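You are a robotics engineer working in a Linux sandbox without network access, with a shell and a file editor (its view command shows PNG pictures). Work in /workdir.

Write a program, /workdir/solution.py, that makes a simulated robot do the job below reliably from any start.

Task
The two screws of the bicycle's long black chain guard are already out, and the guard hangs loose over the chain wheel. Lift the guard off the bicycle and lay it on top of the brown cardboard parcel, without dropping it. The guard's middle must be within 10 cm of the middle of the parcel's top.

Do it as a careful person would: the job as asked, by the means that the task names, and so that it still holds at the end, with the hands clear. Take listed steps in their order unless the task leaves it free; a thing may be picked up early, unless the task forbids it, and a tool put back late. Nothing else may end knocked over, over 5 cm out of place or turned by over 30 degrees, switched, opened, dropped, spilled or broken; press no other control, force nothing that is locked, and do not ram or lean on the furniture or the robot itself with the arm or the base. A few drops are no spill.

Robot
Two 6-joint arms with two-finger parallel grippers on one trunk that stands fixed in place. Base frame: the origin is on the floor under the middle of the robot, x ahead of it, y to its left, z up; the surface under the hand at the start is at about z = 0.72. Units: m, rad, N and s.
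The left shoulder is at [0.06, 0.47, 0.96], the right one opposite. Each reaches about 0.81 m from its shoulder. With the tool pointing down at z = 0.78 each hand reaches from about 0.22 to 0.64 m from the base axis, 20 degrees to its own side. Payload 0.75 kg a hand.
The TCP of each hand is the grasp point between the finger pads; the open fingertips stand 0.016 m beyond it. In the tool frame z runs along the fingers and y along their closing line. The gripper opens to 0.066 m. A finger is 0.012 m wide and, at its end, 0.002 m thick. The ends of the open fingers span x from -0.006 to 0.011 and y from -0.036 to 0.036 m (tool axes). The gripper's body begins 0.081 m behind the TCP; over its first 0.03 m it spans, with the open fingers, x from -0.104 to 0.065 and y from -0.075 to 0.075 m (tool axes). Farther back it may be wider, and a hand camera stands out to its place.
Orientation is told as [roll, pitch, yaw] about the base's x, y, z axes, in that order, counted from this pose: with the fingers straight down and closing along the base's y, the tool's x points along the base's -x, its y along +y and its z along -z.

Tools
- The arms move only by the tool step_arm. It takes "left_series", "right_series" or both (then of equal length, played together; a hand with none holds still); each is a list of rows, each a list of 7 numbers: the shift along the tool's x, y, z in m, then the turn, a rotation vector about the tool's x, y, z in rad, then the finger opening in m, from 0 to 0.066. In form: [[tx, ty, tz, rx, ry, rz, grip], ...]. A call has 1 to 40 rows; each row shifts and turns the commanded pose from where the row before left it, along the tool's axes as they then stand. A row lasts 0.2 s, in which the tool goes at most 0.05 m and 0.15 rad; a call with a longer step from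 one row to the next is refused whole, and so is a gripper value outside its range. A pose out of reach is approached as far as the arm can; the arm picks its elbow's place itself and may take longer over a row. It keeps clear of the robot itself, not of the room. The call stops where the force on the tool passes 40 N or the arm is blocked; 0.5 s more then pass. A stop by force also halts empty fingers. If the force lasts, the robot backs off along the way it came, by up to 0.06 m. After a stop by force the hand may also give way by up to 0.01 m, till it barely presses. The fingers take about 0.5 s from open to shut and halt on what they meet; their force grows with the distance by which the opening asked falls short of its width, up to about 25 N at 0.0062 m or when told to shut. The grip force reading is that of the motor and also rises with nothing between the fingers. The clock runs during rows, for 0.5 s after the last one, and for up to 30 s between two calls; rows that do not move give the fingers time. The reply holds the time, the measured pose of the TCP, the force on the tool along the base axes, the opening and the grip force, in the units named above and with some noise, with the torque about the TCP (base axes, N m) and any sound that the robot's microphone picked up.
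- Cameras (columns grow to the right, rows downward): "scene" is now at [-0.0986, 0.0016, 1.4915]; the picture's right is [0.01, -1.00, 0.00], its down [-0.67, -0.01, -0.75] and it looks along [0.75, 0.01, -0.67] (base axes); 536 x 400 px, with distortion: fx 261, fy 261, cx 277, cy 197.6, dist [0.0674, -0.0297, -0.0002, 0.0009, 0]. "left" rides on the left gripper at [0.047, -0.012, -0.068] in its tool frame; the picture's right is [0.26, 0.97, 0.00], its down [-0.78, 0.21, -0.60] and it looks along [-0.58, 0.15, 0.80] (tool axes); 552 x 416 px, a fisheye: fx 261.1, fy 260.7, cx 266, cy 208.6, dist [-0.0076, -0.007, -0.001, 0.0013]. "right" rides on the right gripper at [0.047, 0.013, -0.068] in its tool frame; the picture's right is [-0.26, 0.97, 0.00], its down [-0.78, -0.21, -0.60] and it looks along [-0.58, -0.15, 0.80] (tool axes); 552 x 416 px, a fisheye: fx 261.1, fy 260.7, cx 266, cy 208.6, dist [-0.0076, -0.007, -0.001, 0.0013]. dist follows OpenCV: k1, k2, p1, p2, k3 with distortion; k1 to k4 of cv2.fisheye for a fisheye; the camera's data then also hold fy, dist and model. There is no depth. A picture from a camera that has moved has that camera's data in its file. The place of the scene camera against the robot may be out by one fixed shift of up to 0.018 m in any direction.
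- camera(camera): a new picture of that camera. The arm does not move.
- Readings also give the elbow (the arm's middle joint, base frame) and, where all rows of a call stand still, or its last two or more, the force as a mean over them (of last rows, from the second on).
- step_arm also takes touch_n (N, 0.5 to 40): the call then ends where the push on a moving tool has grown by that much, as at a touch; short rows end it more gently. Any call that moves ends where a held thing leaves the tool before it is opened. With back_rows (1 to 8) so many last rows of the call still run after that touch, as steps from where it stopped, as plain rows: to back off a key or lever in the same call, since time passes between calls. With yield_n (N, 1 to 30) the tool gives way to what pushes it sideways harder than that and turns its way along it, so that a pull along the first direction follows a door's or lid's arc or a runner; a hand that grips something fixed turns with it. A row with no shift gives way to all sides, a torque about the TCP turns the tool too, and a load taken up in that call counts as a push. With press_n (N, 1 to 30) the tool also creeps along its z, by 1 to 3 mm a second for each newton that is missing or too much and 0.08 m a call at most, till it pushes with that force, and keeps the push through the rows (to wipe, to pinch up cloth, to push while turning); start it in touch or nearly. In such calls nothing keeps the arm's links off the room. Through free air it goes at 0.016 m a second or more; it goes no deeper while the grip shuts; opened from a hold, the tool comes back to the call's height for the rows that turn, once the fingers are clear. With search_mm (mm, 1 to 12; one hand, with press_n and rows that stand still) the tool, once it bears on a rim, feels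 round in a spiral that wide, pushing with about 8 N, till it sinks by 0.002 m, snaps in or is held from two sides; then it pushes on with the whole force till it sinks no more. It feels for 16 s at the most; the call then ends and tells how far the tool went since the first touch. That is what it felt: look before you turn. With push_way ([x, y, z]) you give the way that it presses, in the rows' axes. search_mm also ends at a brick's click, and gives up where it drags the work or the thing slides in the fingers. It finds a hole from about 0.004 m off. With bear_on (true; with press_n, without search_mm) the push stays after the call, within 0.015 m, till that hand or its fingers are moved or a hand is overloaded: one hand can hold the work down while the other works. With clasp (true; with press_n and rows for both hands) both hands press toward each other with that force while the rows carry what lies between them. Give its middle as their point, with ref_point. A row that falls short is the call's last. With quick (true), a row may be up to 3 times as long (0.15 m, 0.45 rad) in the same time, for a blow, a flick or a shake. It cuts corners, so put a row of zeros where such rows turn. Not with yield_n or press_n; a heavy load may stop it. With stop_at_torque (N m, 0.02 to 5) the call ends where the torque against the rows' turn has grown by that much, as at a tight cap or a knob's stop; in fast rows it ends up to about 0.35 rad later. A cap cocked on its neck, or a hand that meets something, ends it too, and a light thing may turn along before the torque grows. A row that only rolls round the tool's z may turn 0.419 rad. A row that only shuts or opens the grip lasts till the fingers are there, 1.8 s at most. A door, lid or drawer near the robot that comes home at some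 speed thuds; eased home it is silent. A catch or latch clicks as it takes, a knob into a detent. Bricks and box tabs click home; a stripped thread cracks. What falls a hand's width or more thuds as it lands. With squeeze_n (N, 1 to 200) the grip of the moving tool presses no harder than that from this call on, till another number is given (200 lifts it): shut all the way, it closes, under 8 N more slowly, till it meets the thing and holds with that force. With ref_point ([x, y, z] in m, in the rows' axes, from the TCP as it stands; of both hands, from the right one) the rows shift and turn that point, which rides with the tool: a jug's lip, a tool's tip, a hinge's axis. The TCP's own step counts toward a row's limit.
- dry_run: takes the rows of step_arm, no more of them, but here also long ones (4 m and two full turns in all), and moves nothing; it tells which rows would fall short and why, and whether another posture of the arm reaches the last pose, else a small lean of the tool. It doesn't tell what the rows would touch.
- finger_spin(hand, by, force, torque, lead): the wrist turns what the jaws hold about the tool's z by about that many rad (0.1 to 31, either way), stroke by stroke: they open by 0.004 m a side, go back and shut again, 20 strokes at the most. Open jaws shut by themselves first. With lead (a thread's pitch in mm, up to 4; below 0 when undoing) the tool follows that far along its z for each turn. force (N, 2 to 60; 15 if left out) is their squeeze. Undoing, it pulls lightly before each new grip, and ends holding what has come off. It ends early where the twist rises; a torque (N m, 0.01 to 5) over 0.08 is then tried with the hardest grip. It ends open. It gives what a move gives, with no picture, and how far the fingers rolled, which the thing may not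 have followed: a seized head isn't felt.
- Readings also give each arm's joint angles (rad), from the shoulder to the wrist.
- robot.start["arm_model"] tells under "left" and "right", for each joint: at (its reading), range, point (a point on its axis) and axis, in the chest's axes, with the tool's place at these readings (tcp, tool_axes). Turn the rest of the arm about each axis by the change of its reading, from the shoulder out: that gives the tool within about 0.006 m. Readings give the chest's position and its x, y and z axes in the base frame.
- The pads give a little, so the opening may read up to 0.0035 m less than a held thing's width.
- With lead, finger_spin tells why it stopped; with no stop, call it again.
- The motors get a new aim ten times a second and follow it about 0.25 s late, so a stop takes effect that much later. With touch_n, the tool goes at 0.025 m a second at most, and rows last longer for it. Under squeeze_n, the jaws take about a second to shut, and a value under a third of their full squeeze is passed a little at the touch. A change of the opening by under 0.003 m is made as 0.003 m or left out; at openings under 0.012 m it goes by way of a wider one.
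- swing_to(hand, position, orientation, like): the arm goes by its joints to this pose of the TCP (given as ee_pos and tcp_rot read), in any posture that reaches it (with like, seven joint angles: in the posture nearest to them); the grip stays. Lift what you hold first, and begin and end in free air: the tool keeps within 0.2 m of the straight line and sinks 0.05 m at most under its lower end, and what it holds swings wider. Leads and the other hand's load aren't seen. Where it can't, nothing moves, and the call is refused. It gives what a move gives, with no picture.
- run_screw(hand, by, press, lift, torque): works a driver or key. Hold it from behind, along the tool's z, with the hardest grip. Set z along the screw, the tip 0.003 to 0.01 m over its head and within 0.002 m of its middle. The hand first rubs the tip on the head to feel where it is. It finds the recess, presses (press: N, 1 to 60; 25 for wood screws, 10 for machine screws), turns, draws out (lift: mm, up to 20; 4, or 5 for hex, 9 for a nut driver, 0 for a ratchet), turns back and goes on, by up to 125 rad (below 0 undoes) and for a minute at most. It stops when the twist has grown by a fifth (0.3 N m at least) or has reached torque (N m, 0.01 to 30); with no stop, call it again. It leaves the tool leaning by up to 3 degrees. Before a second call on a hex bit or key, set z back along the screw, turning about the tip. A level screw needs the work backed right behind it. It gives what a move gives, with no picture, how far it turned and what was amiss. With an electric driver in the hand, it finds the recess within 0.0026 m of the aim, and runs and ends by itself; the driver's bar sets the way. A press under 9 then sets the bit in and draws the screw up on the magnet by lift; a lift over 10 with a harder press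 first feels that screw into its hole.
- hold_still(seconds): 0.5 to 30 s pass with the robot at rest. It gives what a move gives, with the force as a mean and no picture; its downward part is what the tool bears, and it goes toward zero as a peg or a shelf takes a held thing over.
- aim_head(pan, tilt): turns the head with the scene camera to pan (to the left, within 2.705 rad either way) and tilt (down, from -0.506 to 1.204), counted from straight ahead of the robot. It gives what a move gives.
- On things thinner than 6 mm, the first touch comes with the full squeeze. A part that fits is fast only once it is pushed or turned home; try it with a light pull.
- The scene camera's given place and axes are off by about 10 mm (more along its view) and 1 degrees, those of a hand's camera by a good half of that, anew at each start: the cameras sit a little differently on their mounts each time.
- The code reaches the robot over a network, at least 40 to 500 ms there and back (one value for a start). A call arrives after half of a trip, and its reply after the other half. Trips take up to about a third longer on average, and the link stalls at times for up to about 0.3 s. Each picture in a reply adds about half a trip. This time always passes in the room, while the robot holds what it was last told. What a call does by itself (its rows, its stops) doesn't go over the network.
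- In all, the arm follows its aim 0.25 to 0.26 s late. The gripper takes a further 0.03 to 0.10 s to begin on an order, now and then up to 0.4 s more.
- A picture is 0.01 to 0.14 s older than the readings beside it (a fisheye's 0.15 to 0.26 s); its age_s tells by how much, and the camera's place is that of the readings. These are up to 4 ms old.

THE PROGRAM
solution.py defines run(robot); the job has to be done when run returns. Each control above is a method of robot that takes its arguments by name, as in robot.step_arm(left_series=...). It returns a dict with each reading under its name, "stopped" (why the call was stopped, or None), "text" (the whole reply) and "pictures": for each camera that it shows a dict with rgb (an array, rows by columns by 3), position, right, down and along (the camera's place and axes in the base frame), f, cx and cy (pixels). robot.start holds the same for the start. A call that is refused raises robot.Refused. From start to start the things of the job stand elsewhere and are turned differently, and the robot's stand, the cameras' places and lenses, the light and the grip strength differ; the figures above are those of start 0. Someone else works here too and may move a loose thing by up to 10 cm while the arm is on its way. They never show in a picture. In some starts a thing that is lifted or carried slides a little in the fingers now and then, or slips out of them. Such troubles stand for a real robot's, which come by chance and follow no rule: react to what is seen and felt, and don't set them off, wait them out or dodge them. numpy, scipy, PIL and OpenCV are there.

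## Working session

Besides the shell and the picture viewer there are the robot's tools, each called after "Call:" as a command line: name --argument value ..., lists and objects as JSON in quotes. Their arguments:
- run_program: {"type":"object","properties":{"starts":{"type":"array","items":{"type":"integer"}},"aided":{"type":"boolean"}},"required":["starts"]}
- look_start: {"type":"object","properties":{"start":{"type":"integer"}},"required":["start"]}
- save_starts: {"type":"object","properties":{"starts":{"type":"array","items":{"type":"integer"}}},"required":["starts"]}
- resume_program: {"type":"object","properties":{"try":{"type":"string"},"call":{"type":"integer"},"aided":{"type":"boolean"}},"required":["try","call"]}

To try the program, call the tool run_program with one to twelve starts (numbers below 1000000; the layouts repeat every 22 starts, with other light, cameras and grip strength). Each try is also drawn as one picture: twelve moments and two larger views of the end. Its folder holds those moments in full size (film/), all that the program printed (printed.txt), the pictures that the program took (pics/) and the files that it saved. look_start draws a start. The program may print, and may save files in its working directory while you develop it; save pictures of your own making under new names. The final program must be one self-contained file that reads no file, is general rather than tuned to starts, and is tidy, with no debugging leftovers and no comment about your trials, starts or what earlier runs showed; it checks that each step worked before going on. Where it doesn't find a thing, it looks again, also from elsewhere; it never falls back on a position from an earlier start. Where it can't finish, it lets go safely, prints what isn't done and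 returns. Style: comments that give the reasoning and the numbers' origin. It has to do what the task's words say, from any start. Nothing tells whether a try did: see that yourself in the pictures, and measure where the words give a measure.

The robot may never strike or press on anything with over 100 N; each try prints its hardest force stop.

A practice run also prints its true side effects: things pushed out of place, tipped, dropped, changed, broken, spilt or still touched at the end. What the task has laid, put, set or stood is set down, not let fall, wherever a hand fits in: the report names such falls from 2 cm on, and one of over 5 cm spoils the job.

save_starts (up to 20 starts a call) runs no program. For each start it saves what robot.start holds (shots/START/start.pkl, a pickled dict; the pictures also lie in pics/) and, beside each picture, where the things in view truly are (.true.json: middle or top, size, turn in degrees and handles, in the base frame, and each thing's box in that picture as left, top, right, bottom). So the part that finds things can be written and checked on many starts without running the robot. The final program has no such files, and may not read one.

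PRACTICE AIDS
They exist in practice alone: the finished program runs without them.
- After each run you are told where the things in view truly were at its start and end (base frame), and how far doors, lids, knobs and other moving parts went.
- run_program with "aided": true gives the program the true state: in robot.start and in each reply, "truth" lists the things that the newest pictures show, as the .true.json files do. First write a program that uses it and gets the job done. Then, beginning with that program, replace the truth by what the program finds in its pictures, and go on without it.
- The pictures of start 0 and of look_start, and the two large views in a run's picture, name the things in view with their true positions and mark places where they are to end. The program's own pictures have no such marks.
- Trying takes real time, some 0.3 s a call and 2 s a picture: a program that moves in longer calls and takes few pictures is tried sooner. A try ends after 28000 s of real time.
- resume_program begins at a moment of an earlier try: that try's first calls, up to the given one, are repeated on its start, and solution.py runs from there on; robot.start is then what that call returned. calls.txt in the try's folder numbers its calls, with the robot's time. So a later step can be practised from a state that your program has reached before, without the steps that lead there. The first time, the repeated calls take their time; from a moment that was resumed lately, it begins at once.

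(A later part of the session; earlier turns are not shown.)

View /workdir/pics/m0.png

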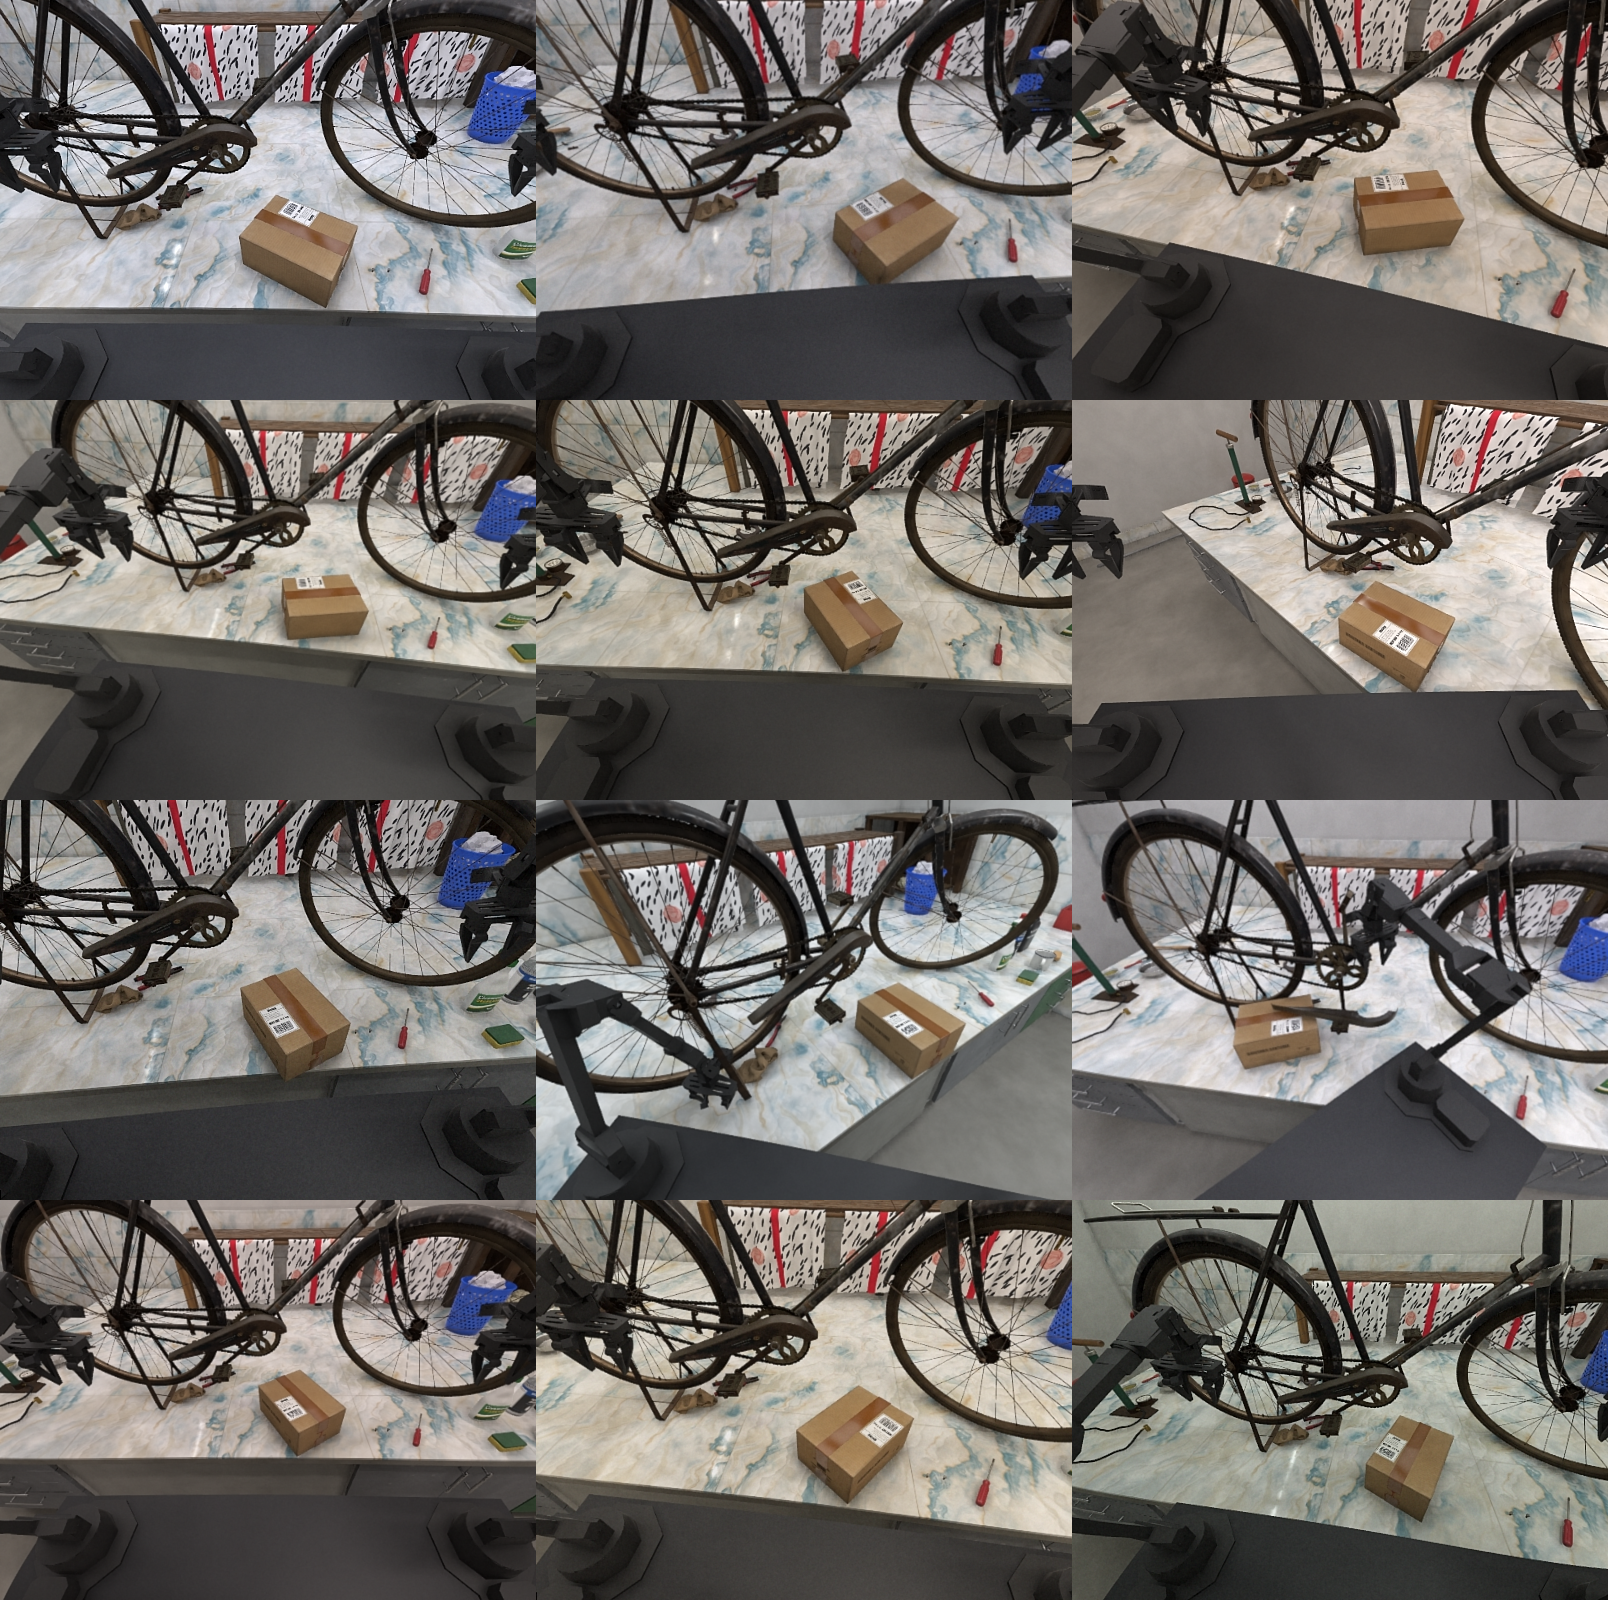

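View /workdir/pics/m1.png

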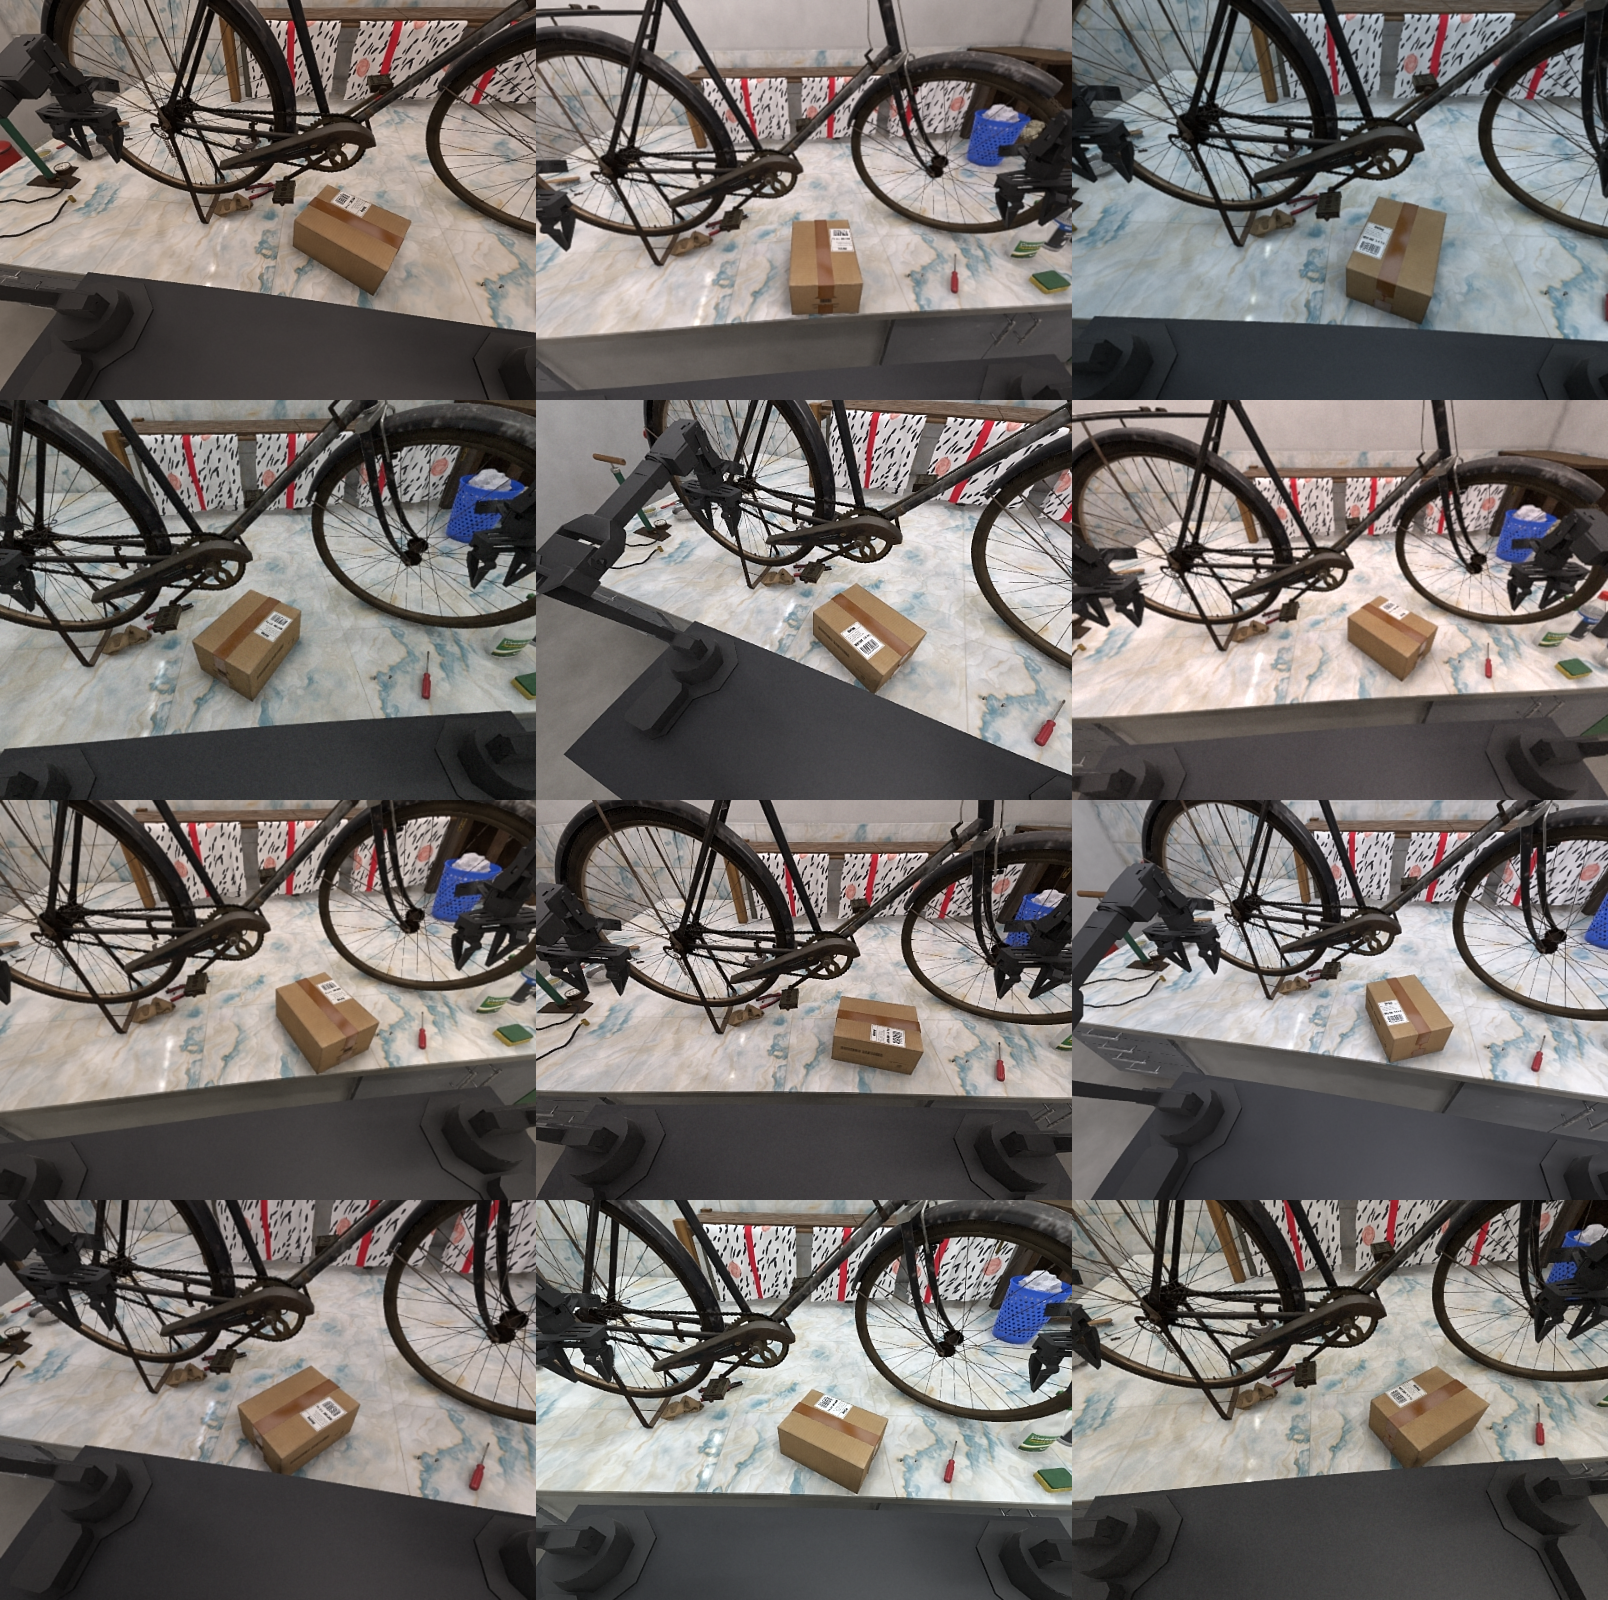

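```bash
cd /workdir; python3 -c "
import cv2,numpy as np,json
def crop(i,cam='scene',s=4,w=130,h=75):
    im=cv2.imread(f'shots/{i}/pics/000_{cam}.png')
    b=[t for t in json.load(open(f'shots/{i}/pics/000_{cam}.true.json'))['things'] if t['name']=='chain guard'][0]['box']
    c=((b[0]+b[2])/2,(b[1]+b[3])/2)
    p=cv2.getRectSubPix(im,(2*w,2*h),c)
    p=(255*(p/255.)**0.6).astype(np.uint8)
    return cv2.resize(p,None,fx=s,fy=s,interpolation=cv2.INTER_CUBIC)
cv2.imwrite('pics/a.png',np.vstack([np.hstack([crop(0,s=3),crop(5,s=3)]),np.hstack([crop(7,s=3),crop(8,s=3)]),np.hstack([crop(30,s=3),crop(14,s=3)])]))
"
cat shots/8/pics/000_scene.true.json; echo; cat shots/5/pics/000_scene.true.json; echo; cat shots/7/pics/000_scene.true.json; echo; cat shots/2/pics/000_scene.true.json; python3 -c "
import pickle
for i in (7,8): print(pickle.load(open(f'shots/{i}/start.pkl','rb'))['text'])"
```

```text
{"time_s": 0.0, "things": [{"name": "chain guard", "centre": [0.452, -0.411, 0.905], "size": [0.498, 0.111, 0.031], "yaw": -146.0, "tilt": 175, "foot_top_z": [0.87, 0.941], "box": [198, 204, 326, 228]}, {"name": "parcel", "centre": [0.578, -0.226, 0.795], "size": [0.3, 0.22, 0.15], "yaw": -111.0, "tilt": 0, "foot_top_z": [0.72, 0.87], "box": [160, 194, 249, 270]}, {"name": "front guard bracket", "centre": [0.395, -0.534, 1.087], "moves": "turns", "axis": [-0.71, -0.71, 0.0], "pivot": [0.39, -0.524, 1.086], "now": -0.0, "shut_open": [0.0, 0.0]}, {"name": "long brake rod", "centre": [0.357, -0.616, 1.269], "moves": "slides", "axis": [-0.51, -0.51, 0.69], "now": -0.0, "shut_open": [-0.001, 0.005], "box": [297, 54, 397, 135]}, {"name": "pedal crank", "centre": [0.493, -0.494, 1.058], "handles": [[0.387, -0.407, 0.88]], "moves": "turns", "axis": [0.71, -0.71, 0.0], "pivot": [0.502, -0.503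, 1.058], "now": -54.6, "shut_open": [0.0, 360.0], "box": [242, 103, 294, 210]}, {"name": "right pedal", "centre": [0.387, -0.407, 0.88], "moves": "turns", "axis": [0.71, -0.71, 0.0], "pivot": [0.493, -0.513, 0.881], "now": 56.1, "shut_open": [0.0, 360.0], "box": [258, 221, 277, 235]}, {"name": "rear brake stirrup", "centre": [0.603, -0.399, 1.053], "moves": "slides", "axis": [-0.71, -0.71, 0.0], "now": -0.0, "shut_open": [0.0, 0.004], "box": [217, 153, 284, 168]}, {"name": "left pedal", "centre": [0.617, -0.599, 1.236], "moves": "turns", "axis": [0.71, -0.71, 0.0], "pivot": [0.512, -0.493, 1.236], "now": 0.4, "shut_open": [0.0, 360.0], "box": [265, 89, 282, 114]}, {"name": "upper bell crank", "centre": [0.259, -0.715, 1.423], "moves": "turns", "axis": [-0.71, 0.71, 0.0], "pivot": [0.264, -0.71, 1.423], "now": -0.0, "shut_open": [-3.0, 15.0], "box": [389, 38, 402, 58]}, {"name": "rear guard bracket", "centre": [0.628, -0.289, 1.11], "moves": "turns", "axis": [-0.71, -0.71, 0.0], "pivot": [0.621, -0.294, 1.127], "now": -0.0, "shut_open": [0.0, 0.0], "box": [200, 147, 206, 159]}, {"name": "front brake stirrup", "centre": [0.171, -0.8, 1.406], "moves": "slides", "axis": [0.29, 0.29, 0.91], "now": -0.0, "shut_open": [0.0, 0.004], "box": [434, -23, 456, 98]}, {"name": "bicycle", "centre": [0.663, -0.343, 1.34], "size": [1.305, 0.21, 0.767], "yaw": -135.0, "tilt": 0, "foot_top_z": [0.956, 1.723], "box": [-18, -23, 439, 191]}]}
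{"time_s": 0.0, "things": [{"name": "chain guard", "centre": [0.657, -0.129, 1.022], "size": [0.498, 0.111, 0.031], "yaw": -137.0, "tilt": 106, "foot_top_z": [0.865, 1.178], "box": [254, 111, 381, 149]}, {"name": "parcel", "centre": [0.402, -0.173, 0.795], "size": [0.3, 0.22, 0.15], "yaw": -128.0, "tilt": 0, "foot_top_z": [0.72, 0.87], "box": [266, 180, 384, 293]}, {"name": "long brake rod", "centre": [0.462, -0.371, 1.269], "moves": "slides", "axis": [-0.51, -0.51, 0.69], "now": -0.0, "shut_open": [-0.001, 0.005], "box": [362, 11, 559, 114]}, {"name": "front wheel", "centre": [0.142, -0.667, 1.063], "moves": "turns", "axis": [0.1, -0.96, 0.27], "pivot": [0.142, -0.667, 1.062], "now": -0.6, "shut_open": [0.0, 360.0], "box": [480, 115, 559, 341]}, {"name": "left pedal", "centre": [0.618, -0.459, 1.174], "moves": "turns", "axis": [0.71, -0.71, 0.0], "pivot": [0.512, -0.353, 1.174], "now": 0.0, "shut_open": [0.0, 360.0], "box": [408, 78, 438, 100]}, {"name": "pedal crank", "centre": [0.598, -0.249, 1.058], "handles": [[0.596, -0.056, 0.942]], "moves": "turns", "axis": [0.71, -0.71, 0.0], "pivot": [0.607, -0.258, 1.058], "now": -1.0, "shut_open": [0.0, 360.0], "box": [293, 102, 376, 163]}, {"name": "handlebar", "centre": [0.37, -0.516, 1.536], "handles": [[0.519, -0.183, 1.64]], "moves": "turns", "axis": [0.29, 0.29, 0.91], "pivot": [0.199, -0.666, 1.044], "now": -41.6, "shut_open": [-62.0, 62.0], "box": [498, 64, 559, 205]}]}
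{"time_s": 0.0, "things": [{"name": "chain guard", "centre": [0.624, 0.162, 1.022], "size": [0.498, 0.111, 0.031], "yaw": -47.0, "tilt": 106, "foot_top_z": [0.865, 1.178], "box": [210, 130, 337, 225]}, {"name": "parcel", "centre": [0.685, -0.166, 0.795], "size": [0.3, 0.22, 0.15], "yaw": -137.0, "tilt": 0, "foot_top_z": [0.72, 0.87], "box": [318, 182, 431, 280]}, {"name": "bicycle stand", "centre": [0.411, 0.453, 0.887], "moves": "turns", "axis": [0.71, 0.71, 0.0], "pivot": [0.395, 0.47, 1.09], "now": -0.0, "shut_open": [0.0, 72.0], "box": [145, 205, 216, 302]}, {"name": "brown rag", "centre": [0.467, 0.345, 0.735], "corners": [[0.545, 0.351, 0.722], [0.418, 0.438, 0.72], [0.382, 0.374, 0.72], [0.516, 0.286, 0.736]], "top_z": 0.771, "own_corners": [[0.486, 0.395, 0.721], [0.418, 0.438, 0.72], [0.439, 0.34, 0.721], [0.545, 0.351, 0.722]], "lies_open": 0.25, "box": [200, 247, 242, 284]}, {"name": "short screw", "centre": [0.585, 0.376, 0.724], "size": [0.01, 0.01, 0.009], "yaw": -15.0, "tilt": 180, "foot_top_z": [0.72, 0.729]}, {"name": "stand catch", "centre": [0.317, 0.432, 1.092], "handles": [[0.304, 0.442, 1.092]], "moves": "turns", "axis": [0.71, 0.71, 0.0], "pivot": [0.32, 0.428, 1.105], "now": -0.0, "shut_open": [0.0, 90.0], "box": [131, 203, 155, 221]}, {"name": "pliers handle", "centre": [0.637, 0.335, 0.729], "moves": "turns", "axis": [0.0, 0.0, 1.0], "pivot": [0.693, 0.336, 0.728], "now": -0.0, "shut_open": [-13.0, 22.0], "box": [229, 215, 247, 247]}, {"name": "combination pliers", "centre": [0.651, 0.36, 0.728], "size": [0.191, 0.07, 0.017], "yaw": -45.0, "tilt": 0, "foot_top_z": [0.72, 0.737], "box": [245, 215, 250, 224]}, {"name": "rear sprocket", "centre": [0.366, 0.433, 1.112], "moves": "turns", "axis": [0.71, 0.71, 0.0], "pivot": [0.399, 0.466, 1.112], "now":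 -2.3, "shut_open": [0.0, 360.0], "box": [131, 178, 170, 203]}, {"name": "rear wheel", "centre": [0.399, 0.466, 1.112], "handles": [[0.161, 0.704, 1.113]], "moves": "turns", "axis": [0.71, 0.71, 0.0], "pivot": [0.399, 0.466, 1.112], "now": 0.0, "shut_open": [0.0, 360.0], "box": [-4, 14, 265, 295]}, {"name": "right pedal", "centre": [0.552, 0.102, 0.942], "moves": "turns", "axis": [0.71, 0.71, 0.0], "pivot": [0.657, 0.207, 0.942], "now": 0.0, "shut_open": [0.0, 360.0], "box": [278, 198, 310, 226]}]}
{"time_s": 0.0, "things": [{"name": "chain guard", "centre": [0.555, 0.273, 1.022], "size": [0.498, 0.111, 0.031], "yaw": -92.0, "tilt": 106, "foot_top_z": [0.865, 1.178], "box": [175, 99, 328, 142]}, {"name": "parcel", "centre": [0.486, -0.033, 0.795], "size": [0.3, 0.22, 0.15], "yaw": 112.0, "tilt": 0, "foot_top_z": [0.72, 0.87], "box": [281, 170, 393, 257]}, {"name": "rear guard bracket", "centre": [0.549, 0.387, 1.11], "moves": "turns", "axis": [0.0, -1.0, 0.0], "pivot": [0.547, 0.379, 1.127], "now": 0.0, "shut_open": [0.0, 0.0], "box": [202, 90, 209, 107]}, {"name": "front wheel", "centre": [0.572, -0.471, 1.063], "moves": "turns", "axis": [0.75, -0.61, 0.27], "pivot": [0.572, -0.471, 1.062], "now": -0.6, "shut_open": [0.0, 360.0], "box": [398, -4, 559, 255]}, {"name": "rear sprocket", "centre": [0.565, 0.647, 1.112], "moves": "turns", "axis": [1.0, 0.0, 0.0], "pivot": [0.612, 0.647, 1.112], "now": -2.3, "shut_open": [0.0, 360.0], "box": [114, 69, 139, 97]}, {"name": "right pedal", "centre": [0.462, 0.282, 0.942], "moves": "turns", "axis": [1.0, 0.0, 0.0], "pivot": [0.612, 0.282, 0.942], "now": 0.0, "shut_open": [0.0, 360.0], "box": [219, 155, 250, 182]}, {"name": "rear wheel", "centre": [0.612, 0.647, 1.112], "handles": [[0.612, 0.985, 1.113]], "moves": "turns", "axis":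 [1.0, 0.0, 0.0], "pivot": [0.612, 0.647, 1.112], "now": 0.0, "shut_open": [0.0, 360.0], "box": [9, -9, 241, 167]}, {"name": "rear brake stirrup", "centre": [0.609, 0.292, 1.053], "moves": "slides", "axis": [0.0, -1.0, 0.0], "now": -0.0, "shut_open": [0.0, 0.004], "box": [221, 99, 301, 127]}, {"name": "front brake stirrup", "centre": [0.589, -0.298, 1.407], "moves": "slides", "axis": [0.0, 0.41, 0.91], "now": -0.0, "shut_open": [0.0, 0.004], "box": [519, -10, 555, 35]}, {"name": "flat screwdriver", "centre": [0.356, -0.524, 0.731], "size": [0.195, 0.023, 0.023], "yaw": -30.0, "tilt": 0, "foot_top_z": [0.72, 0.743], "box": [478, 268, 504, 319]}, {"name": "bicycle", "centre": [0.612, 0.374, 1.34], "size": [1.305, 0.21, 0.767], "yaw": -90.0, "tilt": 0, "foot_top_z": [0.956, 1.723], "box": [-4, -10, 474, 152]}, {"name": "bicycle stand", "centre": [0.611, 0.63, 0.887], "moves": "turns", "axis": [1.0, 0.0, 0.0], "pivot": [0.612, 0.653, 1.09], "now": -0.0, "shut_open": [0.0, 72.0], "box": [114, 80, 197, 196]}]}t: 0.0
left_ee_pos: [0.2894, 0.4121, 0.7583]
left_tcp_rot: [0.003, 0.01, -0.002]
left_contact_force: [-0.2, 0.8, -0.5]
left_ft_torque: [0.03, 0.04, 0.02]
left_grip_width: 0.0659
left_finger_force: 0.1
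left_joint angles: [0.248, 0.241, 0.0, 2.527, 0.0, 0.386, 0.244]
left_elbow: [0.1861, 0.438, 1.2371]
right_ee_pos: [0.3002, -0.4697, 1.1586]
right_tcp_rot: [0.002, 0.005, 0.0]
right_contact_force: [0.0, 0.2, 0.4]
right_ft_torque: [0.02, 0.01, -0.01]
right_grip_width: 0.0659
right_finger_force: 0.0
right_joint angles: [0.0, -0.337, 0.0, 1.583, 0.002, 1.901, 0.0]
right_elbow: [0.017, -0.47, 1.2629]
chest position: [0.0001, -0.0, 0.96]
chest axes: [[1.0, 0.0, 0.0], [0.0, 1.0, 0.0], [0.0, 0.0, 1.0]]
head pan, tilt: [0.197, 0.649]
t: 0.0
left_ee_pos: [0.3004, 0.4704, 1.1585]
left_tcp_rot: [-0.002, 0.005, -0.003]
left_contact_force: [0.8, -0.7, 0.2]
left_ft_torque: [0.01, 0.07, -0.01]
left_grip_width: 0.0661
left_finger_force: 0.1
left_joint angles: [-0.002, -0.337, 0.0, 1.585, 0.002, 1.899, -0.005]
left_elbow: [0.017, 0.47, 1.2629]
right_ee_pos: [0.3, -0.4695, 1.1579]
right_tcp_rot: [0.0, 0.009, 0.006]
right_contact_force: [0.3, -0.7, 0.1]
right_ft_torque: [0.02, -0.02, 0.02]
right_grip_width: 0.0661
right_finger_force: 0.1
right_joint angles: [0.002, -0.337, 0.0, 1.587, 0.0, 1.901, -0.003]
right_elbow: [0.0171, -0.4699, 1.2631]
chest position: [0.0001, -0.0, 0.9601]
chest axes: [[1.0, 0.0, 0.0], [0.0, 1.0, 0.0], [0.0, 0.0, 1.0]]
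head pan, tilt: [-0.644, 0.681]
```

View /workdir/pics/a.png

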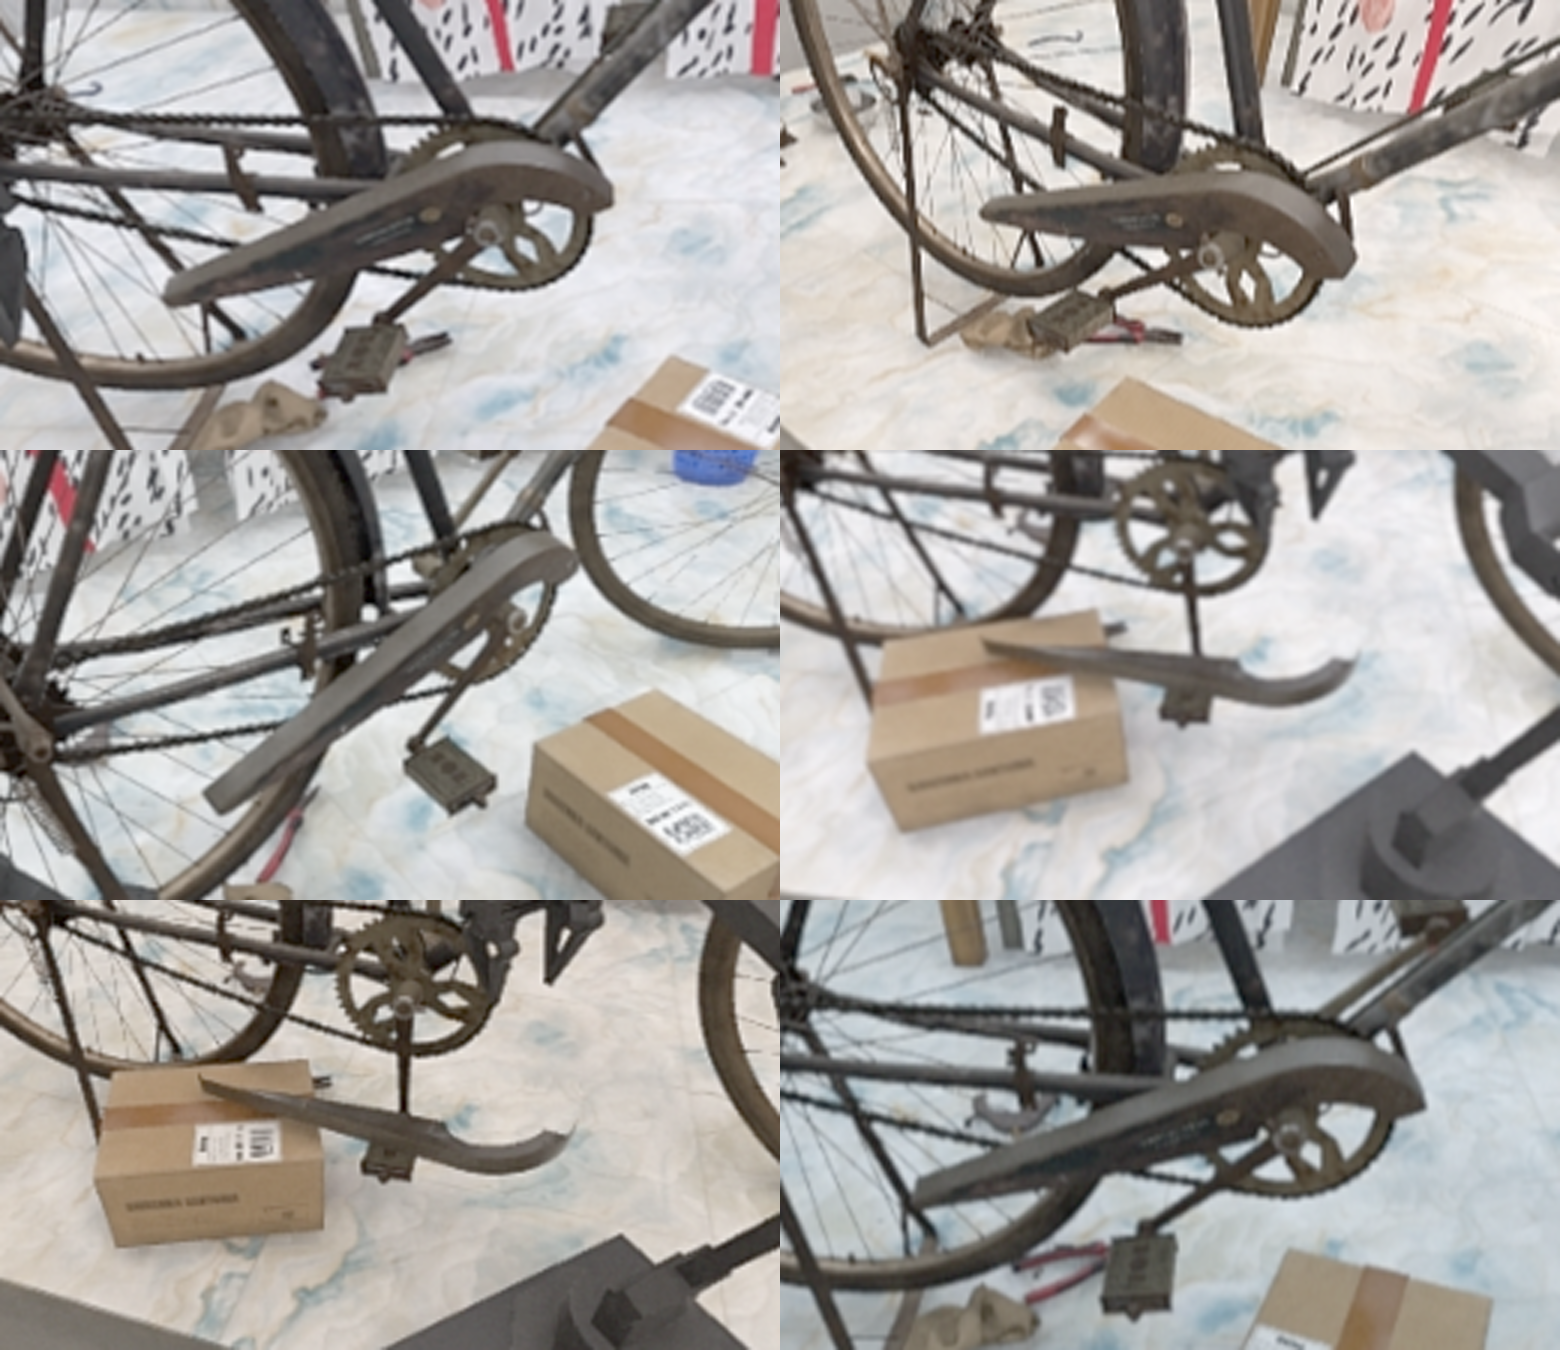

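```bash
mkdir -p /workdir/dev; cd /workdir; cat > dev/base.py <<'E'
import numpy as np, cv2, pickle, time
from scipy.spatial.transform import Rotation as Rot
def rv(v): return Rot.from_rotvec(v).as_matrix()
def logr(R): return Rot.from_matrix(R).as_rotvec()
def unit(v):
    v=np.asarray(v,float); return v/np.linalg.norm(v)
def Rx(a): return rv([a,0,0])
def Ry(a): return rv([0,a,0])
def Rz(a): return rv([0,0,a])
DOWN=np.diag([-1.,1,-1])
def pose(R,p):
    T=np.eye(4);T[:3,:3]=R;T[:3,3]=p;return T
def inv(T): return pose(T[:3,:3].T,-T[:3,:3].T@T[:3,3])
def tcp(r,h): return pose(Rot.from_euler('xyz',r[h+'_tcp_rot']).as_matrix()@DOWN,r[h+'_ee_pos'])
def frame(z,y):
    z=unit(z);x=unit(np.cross(y,z));return np.c_[x,np.cross(z,x),z]
SH={'left':np.array([.06,.47,.96]),'right':np.array([.06,-.47,.96])}
SG={'left':-1,'right':1}
UP=np.array([.0596,0,.3]);L1=np.linalg.norm(UP);A1=np.arctan2(UP[0],UP[2]);L2=.3;L3=.2
LO=np.array([-3.054,-1.815,.035,-3.054,-1.8326,-3.054]);HI=np.array([3.054,1.2217,3.1067,3.054,2.199,3.054])
def fk(h,q):
    s=SG[h];R=Rz(s*q[0])@Ry(q[1]);e=SH[h]+R@UP;R=R@Ry(q[2]);w=e+R[:,2]*L2
    R=R@Rz(s*q[3])@Ry(q[4])@Rz(s*q[5]);return pose(R,w+R[:,2]*L3),e,w
def ik(h,T):
    s=SG[h];w=T[:3,3]-T[:3,2]*L3-SH[h];d=np.linalg.norm(w)
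    c=(d*d-L1*L1-L2*L2)/(2*L1*L2)
    if abs(c)>1: return []
    b=np.arccos(c);az=np.arctan2(w[1],w[0])
    a=np.arctan2(np.hypot(w[0],w[1]),w[2])-np.arctan2(L2*np.sin(b),L1+L2*np.cos(b))
    q1=a-A1;q2=b+A1
    M=(Rz(az)@Ry(q1+q2)).T@T[:3,:3];out=[]
    for f in (1,-1):
        q4=f*np.arccos(np.clip(M[2,2],-1,1));q3=np.arctan2(f*M[1,2],f*M[0,2]);q5=np.arctan2(f*M[2,1],-f*M[2,0])
        q=np.array([s*az,q1,q2,s*q3,q4,s*q5])
        if (q>LO).all() and (q<HI).all(): out.append(q)
    return out
def joints(r,h): return np.delete(np.array(r[h+'_joint angles']),2)
def rows_between(A,B,grip,ds=.03,da=.12):
    w=logr(A[:3,:3].T@B[:3,:3]);d=B[:3,3]-A[:3,3]
    n=max(1,int(np.ceil(max(np.linalg.norm(d)/ds,np.linalg.norm(w)/da))))
    return [list(map(float,[*((A[:3,:3]@rv(w*i/n)).T@d/n),*(w/n),grip])) for i in range(n)]
def campose(p): return pose(np.c_[p['right'],p['down'],p['along']],p['position'])
def project(p,X,C=None):
    C=campose(p) if C is None else C
    Y=(np.asarray(X,float)-C[:3,3])@C[:3,:3];k=p['dist']
    if p['model']=='fisheye':
        r=np.hypot(Y[...,0],Y[...,1])+1e-12;t=np.arctan2(r,Y[...,2]);t2=t*t
        s=t*(1+t2*(k[0]+t2*(k[1]+t2*(k[2]+t2*k[3]))))/r;x=Y[...,0]*s;y=Y[...,1]*s
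    else:
        a=Y[...,0]/Y[...,2];b=Y[...,1]/Y[...,2];r2=a*a+b*b;s=1+r2*(k[0]+r2*(k[1]+r2*k[4]))
        x=a*s+2*k[2]*a*b+k[3]*(r2+2*a*a);y=b*s+k[2]*(r2+2*b*b)+2*k[3]*a*b
    return np.stack([p['f']*x+p['cx'],p['fy']*y+p['cy']],-1)
def rays(p,uv):
    uv=np.asarray(uv,float).reshape(-1,1,2);K=np.array([[p['f'],0,p['cx']],[0,p['fy'],p['cy']],[0,0,1]])
    if p['model']=='fisheye': n=cv2.fisheye.undistortPoints(uv,K,np.array(p['dist'],float))
    else: n=cv2.undistortPoints(uv,K,np.array(p['dist'],float))
    n=np.c_[n.reshape(-1,2),np.ones(len(uv))];return n/np.linalg.norm(n,axis=1)[:,None]
E
cat > dev/t1.py <<'E'
from base import *
s=pickle.load(open('../shots/7/start.pkl','rb'))
for h in SH:
    q=joints(s,h);T,e,w=fk(h,q);print(np.round(T,4),np.round(tcp(s,h),4),e,s[h+'_elbow'],ik(h,T),q)
    print(np.round(inv(tcp(s,h))@campose(s['pictures'][h]),4))
for i in range(0,8):
    s=pickle.load(open(f'../shots/{i}/start.pkl','rb'))
    for c in ('scene','left'):
        p=s['pictures'][c];print(i,c,p['rgb'].shape,p['position'],p['f'],p['cx'],p['cy'],p['dist'],s['head pan, tilt'] if c=='scene' else np.round(inv(tcp(s,c))@campose(p),3)[:3,3])
E
cd dev; python3 t1.py
```

```text
[[-0.9999  0.004  -0.012   0.2893]
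 [ 0.004   1.      0.003   0.412 ]
 [ 0.012   0.003  -0.9999  0.7578]
 [ 0.      0.      0.      1.    ]] [[-0.9999  0.002  -0.01    0.2894]
 [ 0.002   1.      0.003   0.4121]
 [ 0.01    0.003  -0.9999  0.7583]
 [ 0.      0.      0.      1.    ]] [0.18551831 0.43821718 1.23710497] [0.1861, 0.438, 1.2371] [array([ 2.48000000e-01,  2.41000000e-01,  2.52700000e+00, -3.46449291e-19,
        3.86000000e-01,  2.44000000e-01])] [0.248 0.241 2.527 0.    0.386 0.244]
[[ 0.2552 -0.7764 -0.5764  0.0473]
 [ 0.9669  0.2042  0.153  -0.0126]
 [-0.0011 -0.5963  0.8027 -0.0668]
 [ 0.      0.      0.      1.    ]]
[[-1.0000e+00 -6.0000e-04 -5.4000e-03  3.0030e-01]
 [-6.0000e-04  1.0000e+00  1.9000e-03 -4.6960e-01]
 [ 5.4000e-03  1.9000e-03 -1.0000e+00  1.1586e+00]
 [ 0.0000e+00  0.0000e+00  0.0000e+00  1.0000e+00]] [[-1.      0.     -0.005   0.3002]
 [ 0.      1.      0.002  -0.4697]
 [ 0.005   0.002  -1.      1.1586]
 [ 0.      0.      0.      1.    ]] [ 0.01705035 -0.47        1.26283244] [0.017, -0.47, 1.2629] [array([ 0.00000000e+00, -3.37000000e-01,  1.58300000e+00,  2.00000000e-03,
        1.90100000e+00, -9.50100154e-19])] [ 0.    -0.337  1.583  0.002  1.901  0.   ]
[[-2.561e-01 -7.757e-01 -5.767e-01  4.790e-02]
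 [ 9.667e-01 -2.054e-01 -1.530e-01  1.200e-02]
 [ 3.000e-04 -5.967e-01  8.024e-01 -6.770e-02]
 [ 0.000e+00  0.000e+00  0.000e+00  1.000e+00]]
0 scene (400, 536, 3) [-0.0986  0.0016  1.4915] 261.0 277.0 197.6 [ 0.0674 -0.0297 -0.0002  0.0009  0.    ] [0.016, 0.73]
0 left (416, 552, 3) [0.253 0.457 1.226] 261.1 266.0 208.6 [-0.0076 -0.007  -0.001   0.0013] [ 0.048 -0.013 -0.068]
1 scene (400, 536, 3) [-0.1042 -0.0092  1.4834] 251.6 277.0 197.6 [ 0.0674 -0.0297 -0.0002  0.0009  0.    ] [-0.089, 0.806]
1 left (416, 552, 3) [0.2537 0.4572 1.2257] 261.1 266.0 208.6 [-0.0076 -0.007  -0.001   0.0013] [ 0.047 -0.013 -0.068]
2 scene (400, 536, 3) [-0.1083  0.0235  1.4809] 261.3 277.0 197.6 [ 0.0674 -0.0297 -0.0002  0.0009  0.    ] [0.234, 0.831]
2 left (416, 552, 3) [0.2535 0.4568 1.2258] 261.1 266.0 208.6 [-0.0076 -0.007  -0.001   0.0013] [ 0.047 -0.013 -0.067]
3 scene (400, 536, 3) [-0.1021  0.0121  1.487 ] 218.3 277.0 197.6 [ 0.0674 -0.0297 -0.0002  0.0009  0.    ] [0.115, 0.773]
3 left (416, 552, 3) [0.2537 0.4573 1.2257] 261.1 266.0 208.6 [-0.0076 -0.007  -0.001   0.0013] [ 0.047 -0.013 -0.067]
4 scene (400, 536, 3) [-0.1041  0.0031  1.4831] 237.0 277.0 197.6 [ 0.0674 -0.0297 -0.0002  0.0009  0.    ] [0.03, 0.81]
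4 left (416, 552, 3) [0.2536 0.4568 1.2255] 261.1 266.0 208.6 [-0.0076 -0.007  -0.001   0.0013] [ 0.047 -0.013 -0.067]
5 scene (400, 536, 3) [-1.0250e-01 -8.0000e-04  1.4854e+00] 250.3 277.0 197.6 [ 0.0674 -0.0297 -0.0002  0.0009  0.    ] [-0.007, 0.787]
5 left (416, 552, 3) [0.2531 0.457  1.2259] 261.1 266.0 208.6 [-0.0076 -0.007  -0.001   0.0013] [ 0.047 -0.013 -0.067]
6 scene (400, 536, 3) [-0.1035 -0.0079  1.4843] 271.6 277.0 197.6 [ 0.0674 -0.0297 -0.0002  0.0009  0.    ] [-0.077, 0.798]
6 left (416, 552, 3) [0.2537 0.4568 1.226 ] 261.1 266.0 208.6 [-0.0076 -0.007  -0.001   0.0013] [ 0.047 -0.013 -0.067]
7 scene (400, 536, 3) [-0.096   0.0222  1.5004] 261.5 277.0 197.6 [ 0.0674 -0.0297 -0.0002  0.0009  0.    ] [0.197, 0.649]
7 left (416, 552, 3) [0.2427 0.3994 0.8255] 261.1 266.0 208.6 [-0.0076 -0.007  -0.001   0.0013] [ 0.047 -0.013 -0.067]
```

```bash
cd /workdir; cat > dev/hdr.py <<'E'

class Bot:
    def __init__(s,robot):
        s.r=robot;s.last=robot.start;s.cmd={h:tcp(robot.start,h) for h in SH};s.grip={h:.066 for h in SH};s.log=[]
    def go(s,h,T,ds=.03,da=.12,**kw):
        rows=rows_between(s.cmd[h],T,s.grip[h],ds,da)
        while rows:
            r=s.r.step_arm(**{h+'_series':rows[:40]},**kw);rows=rows[40:];s.last=r
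            if r['stopped']: print('STOP',r['text']);s.cmd[h]=tcp(r,h);return r
        s.cmd[h]=T;M=tcp(r,h)
        print(h,'t',r['t'],'pos',np.round(M[:3,3],3),'err',np.round(1000*(M[:3,3]-T[:3,3]),1),np.round(np.degrees(logr(M[:3,:3]@T[:3,:3].T)),1),'F',r[h+'_contact_force'],r[h+'_ft_torque'],'w',r[h+'_grip_width'],r[h+'_finger_force'],'q',np.round(joints(r,h),2),list(r['pictures']))
        return r
    def pic(s,c):
        r=s.r.camera(camera=c);s.log.append(r);pickle.dump(s.log,open('log.pkl','wb'));return r
E
cat > dev/e1.py <<'E'
def run(robot):
    import os;print(os.getcwd(),os.listdir('.'),os.path.exists('/workdir/dev/base.py'))
    b=Bot(robot);print(robot.start.get('truth'))
    b.pic('scene')
    up=unit([0,.42,.9])
    V=[((.42,.40,1.10),(1,0,-.5),-up),((.45,.40,1.03),(1,-.1,-.1),-up),((.45,.30,1.08),(1,-.2,-.1),-up),((.45,.20,1.10),(1,-.4,-.1),-up),((.48,.22,1.2),(1,-.4,-.7),-up),((.52,.32,1.22),(.6,-.2,-1),(1,0,0)),((.52,.42,1.2),(.6,-.2,-1),(1,0,0))]
    for p,z,y in V:
        T=pose(frame(z,y),p);print(np.round(T[:3,0],2),np.round(ik('left',T),2))
        b.go('left',T);r=robot.hold_still(seconds=.5);b.pic('left')
    print(r['text']);print(b.log[-1]['text'],b.log[-1].keys())
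    r=robot.aim_head(pan=.3,tilt=.6);print(r['text'],list(r['pictures']))
    print(robot.dry_run(left_series=[[0,0,.5,0,0,0,.066]]))
E
cd dev; python3 -c "
from base import *
up=unit([0,.42,.9])
V=[((.42,.40,1.10),(1,0,-.5),-up),((.45,.40,1.03),(1,-.1,-.1),-up),((.45,.30,1.08),(1,-.2,-.1),-up),((.45,.20,1.10),(1,-.4,-.1),-up),((.48,.22,1.2),(1,-.4,-.7),-up),((.52,.32,1.22),(.6,-.2,-1),(1,0,0)),((.52,.42,1.2),(.6,-.2,-1),(1,0,0))]
for p,z,y in V:
    T=pose(frame(z,y),p);print(np.round(T[:3,0],2),np.round(ik('left',T),2))
"
```

```text
[ 0.21 -0.89  0.41] [[ 0.37 -0.53  2.3  -0.87  0.44  3.04]
 [ 0.37 -0.53  2.3   2.27 -0.44 -0.1 ]]
[-0.05 -0.91  0.42] [[ 0.26 -0.23  2.6  -2.9   0.72 -1.3 ]
 [ 0.26 -0.23  2.6   0.24 -0.72  1.84]]
[-0.14 -0.9   0.42] [[ 0.59 -0.25  2.4  -2.41  0.61 -1.73]
 [ 0.59 -0.25  2.4   0.73 -0.61  1.41]]
[-0.3  -0.86  0.4 ] [[ 0.76 -0.12  2.21 -2.36  0.55 -1.82]
 [ 0.76 -0.12  2.21  0.79 -0.55  1.32]]
[-0.07 -0.9   0.42] [[ 0.62 -0.11  1.53 -0.29  0.76  2.44]
 [ 0.62 -0.11  1.53  2.85 -0.76 -0.7 ]]
[ 0.    0.98 -0.2 ] [[ 0.31  0.19  0.88  0.    1.51 -1.2 ]]
[ 0.    0.98 -0.2 ] [[ 0.05  0.07  1.11  0.15  1.42 -1.45]
 [ 0.05  0.07  1.11 -2.99 -1.42  1.69]]
```

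```bash
cd /workdir; cat >> dev/hdr.py <<'E'
    def goj(s,h,T,like=None,**kw):
        q0=joints(s.last,h);c=ik(h,s.cmd[h])
        if c: q0=min(c,key=lambda q:np.abs(q-q0).sum())
        q1=min(ik(h,T),key=lambda q:np.abs(q-(q0 if like is None else like)).sum())
        n=int(max(np.abs(q1-q0).max()/.1,1))+1;A=s.cmd[h];rows=[]
        for i in range(1,n+1):
            B=fk(h,q0+(q1-q0)*i/n)[0];rows+=rows_between(A,B,s.grip[h],.045,.14);A=B
        while rows:
            r=s.r.step_arm(**{h+'_series':rows[:40]},**kw);rows=rows[40:];s.last=r
            if r['stopped']: print('STOP',r['text']);s.cmd[h]=tcp(r,h);return r
        s.cmd[h]=T;M=tcp(r,h)
        print(h,'J t',r['t'],'pos',np.round(M[:3,3],3),'err',np.round(1000*(M[:3,3]-T[:3,3]),1),np.round(np.degrees(logr(M[:3,:3]@T[:3,:3].T)),1),'F',r[h+'_contact_force'],r[h+'_ft_torque'],'w',r[h+'_grip_width'],r[h+'_finger_force'],'q',np.round(joints(r,h),2),np.round(q1,2))
        return r
E
cat > dev/e1.py <<'E'
def run(robot):
    import os;print(os.getcwd(),os.listdir('.'),os.path.exists('/workdir/dev/base.py'))
    b=Bot(robot);print(robot.start.get('truth'))
    b.pic('scene')
    up=unit([0,-.42,.9]);up=unit([0,.42,.9])
    V=[((.40,.45,1.2),(.5,0,-1),(1,0,0)),((.52,.45,1.2),(.5,0,-1),(1,0,0)),((.52,.32,1.25),(.5,0,-1),(1,0,0)),((.45,.32,1.18),(1,0,-.8),up),((.45,.45,1.10),(1,0,-.6),up),((.45,.5,1.0),(1,0,-.1),up),((.45,.40,1.04),(1,0,-.1),up),((.45,.30,1.08),(1,-.1,-.1),up),((.48,.22,1.10),(1,-.2,-.1),up),((.38,.35,1.08),(1,0,-.1),up)]
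    for p,z,y in V:
        T=pose(frame(z,y),p);print(np.round(T[:3,0],2),np.round(ik('left',T),2))
        b.goj('left',T);r=robot.hold_still(seconds=.5);b.pic('left')
    print(r['text']);print(b.log[-1]['text'],b.log[-1].keys())
    r=robot.aim_head(pan=.3,tilt=.6);print(r['text'],list(r['pictures']))
    print(robot.dry_run(left_series=[[0,0,.5,0,0,0,.066]])['text'])
E
cat dev/base.py dev/hdr.py dev/e1.py > solution.py
```

```text
(no output)
```

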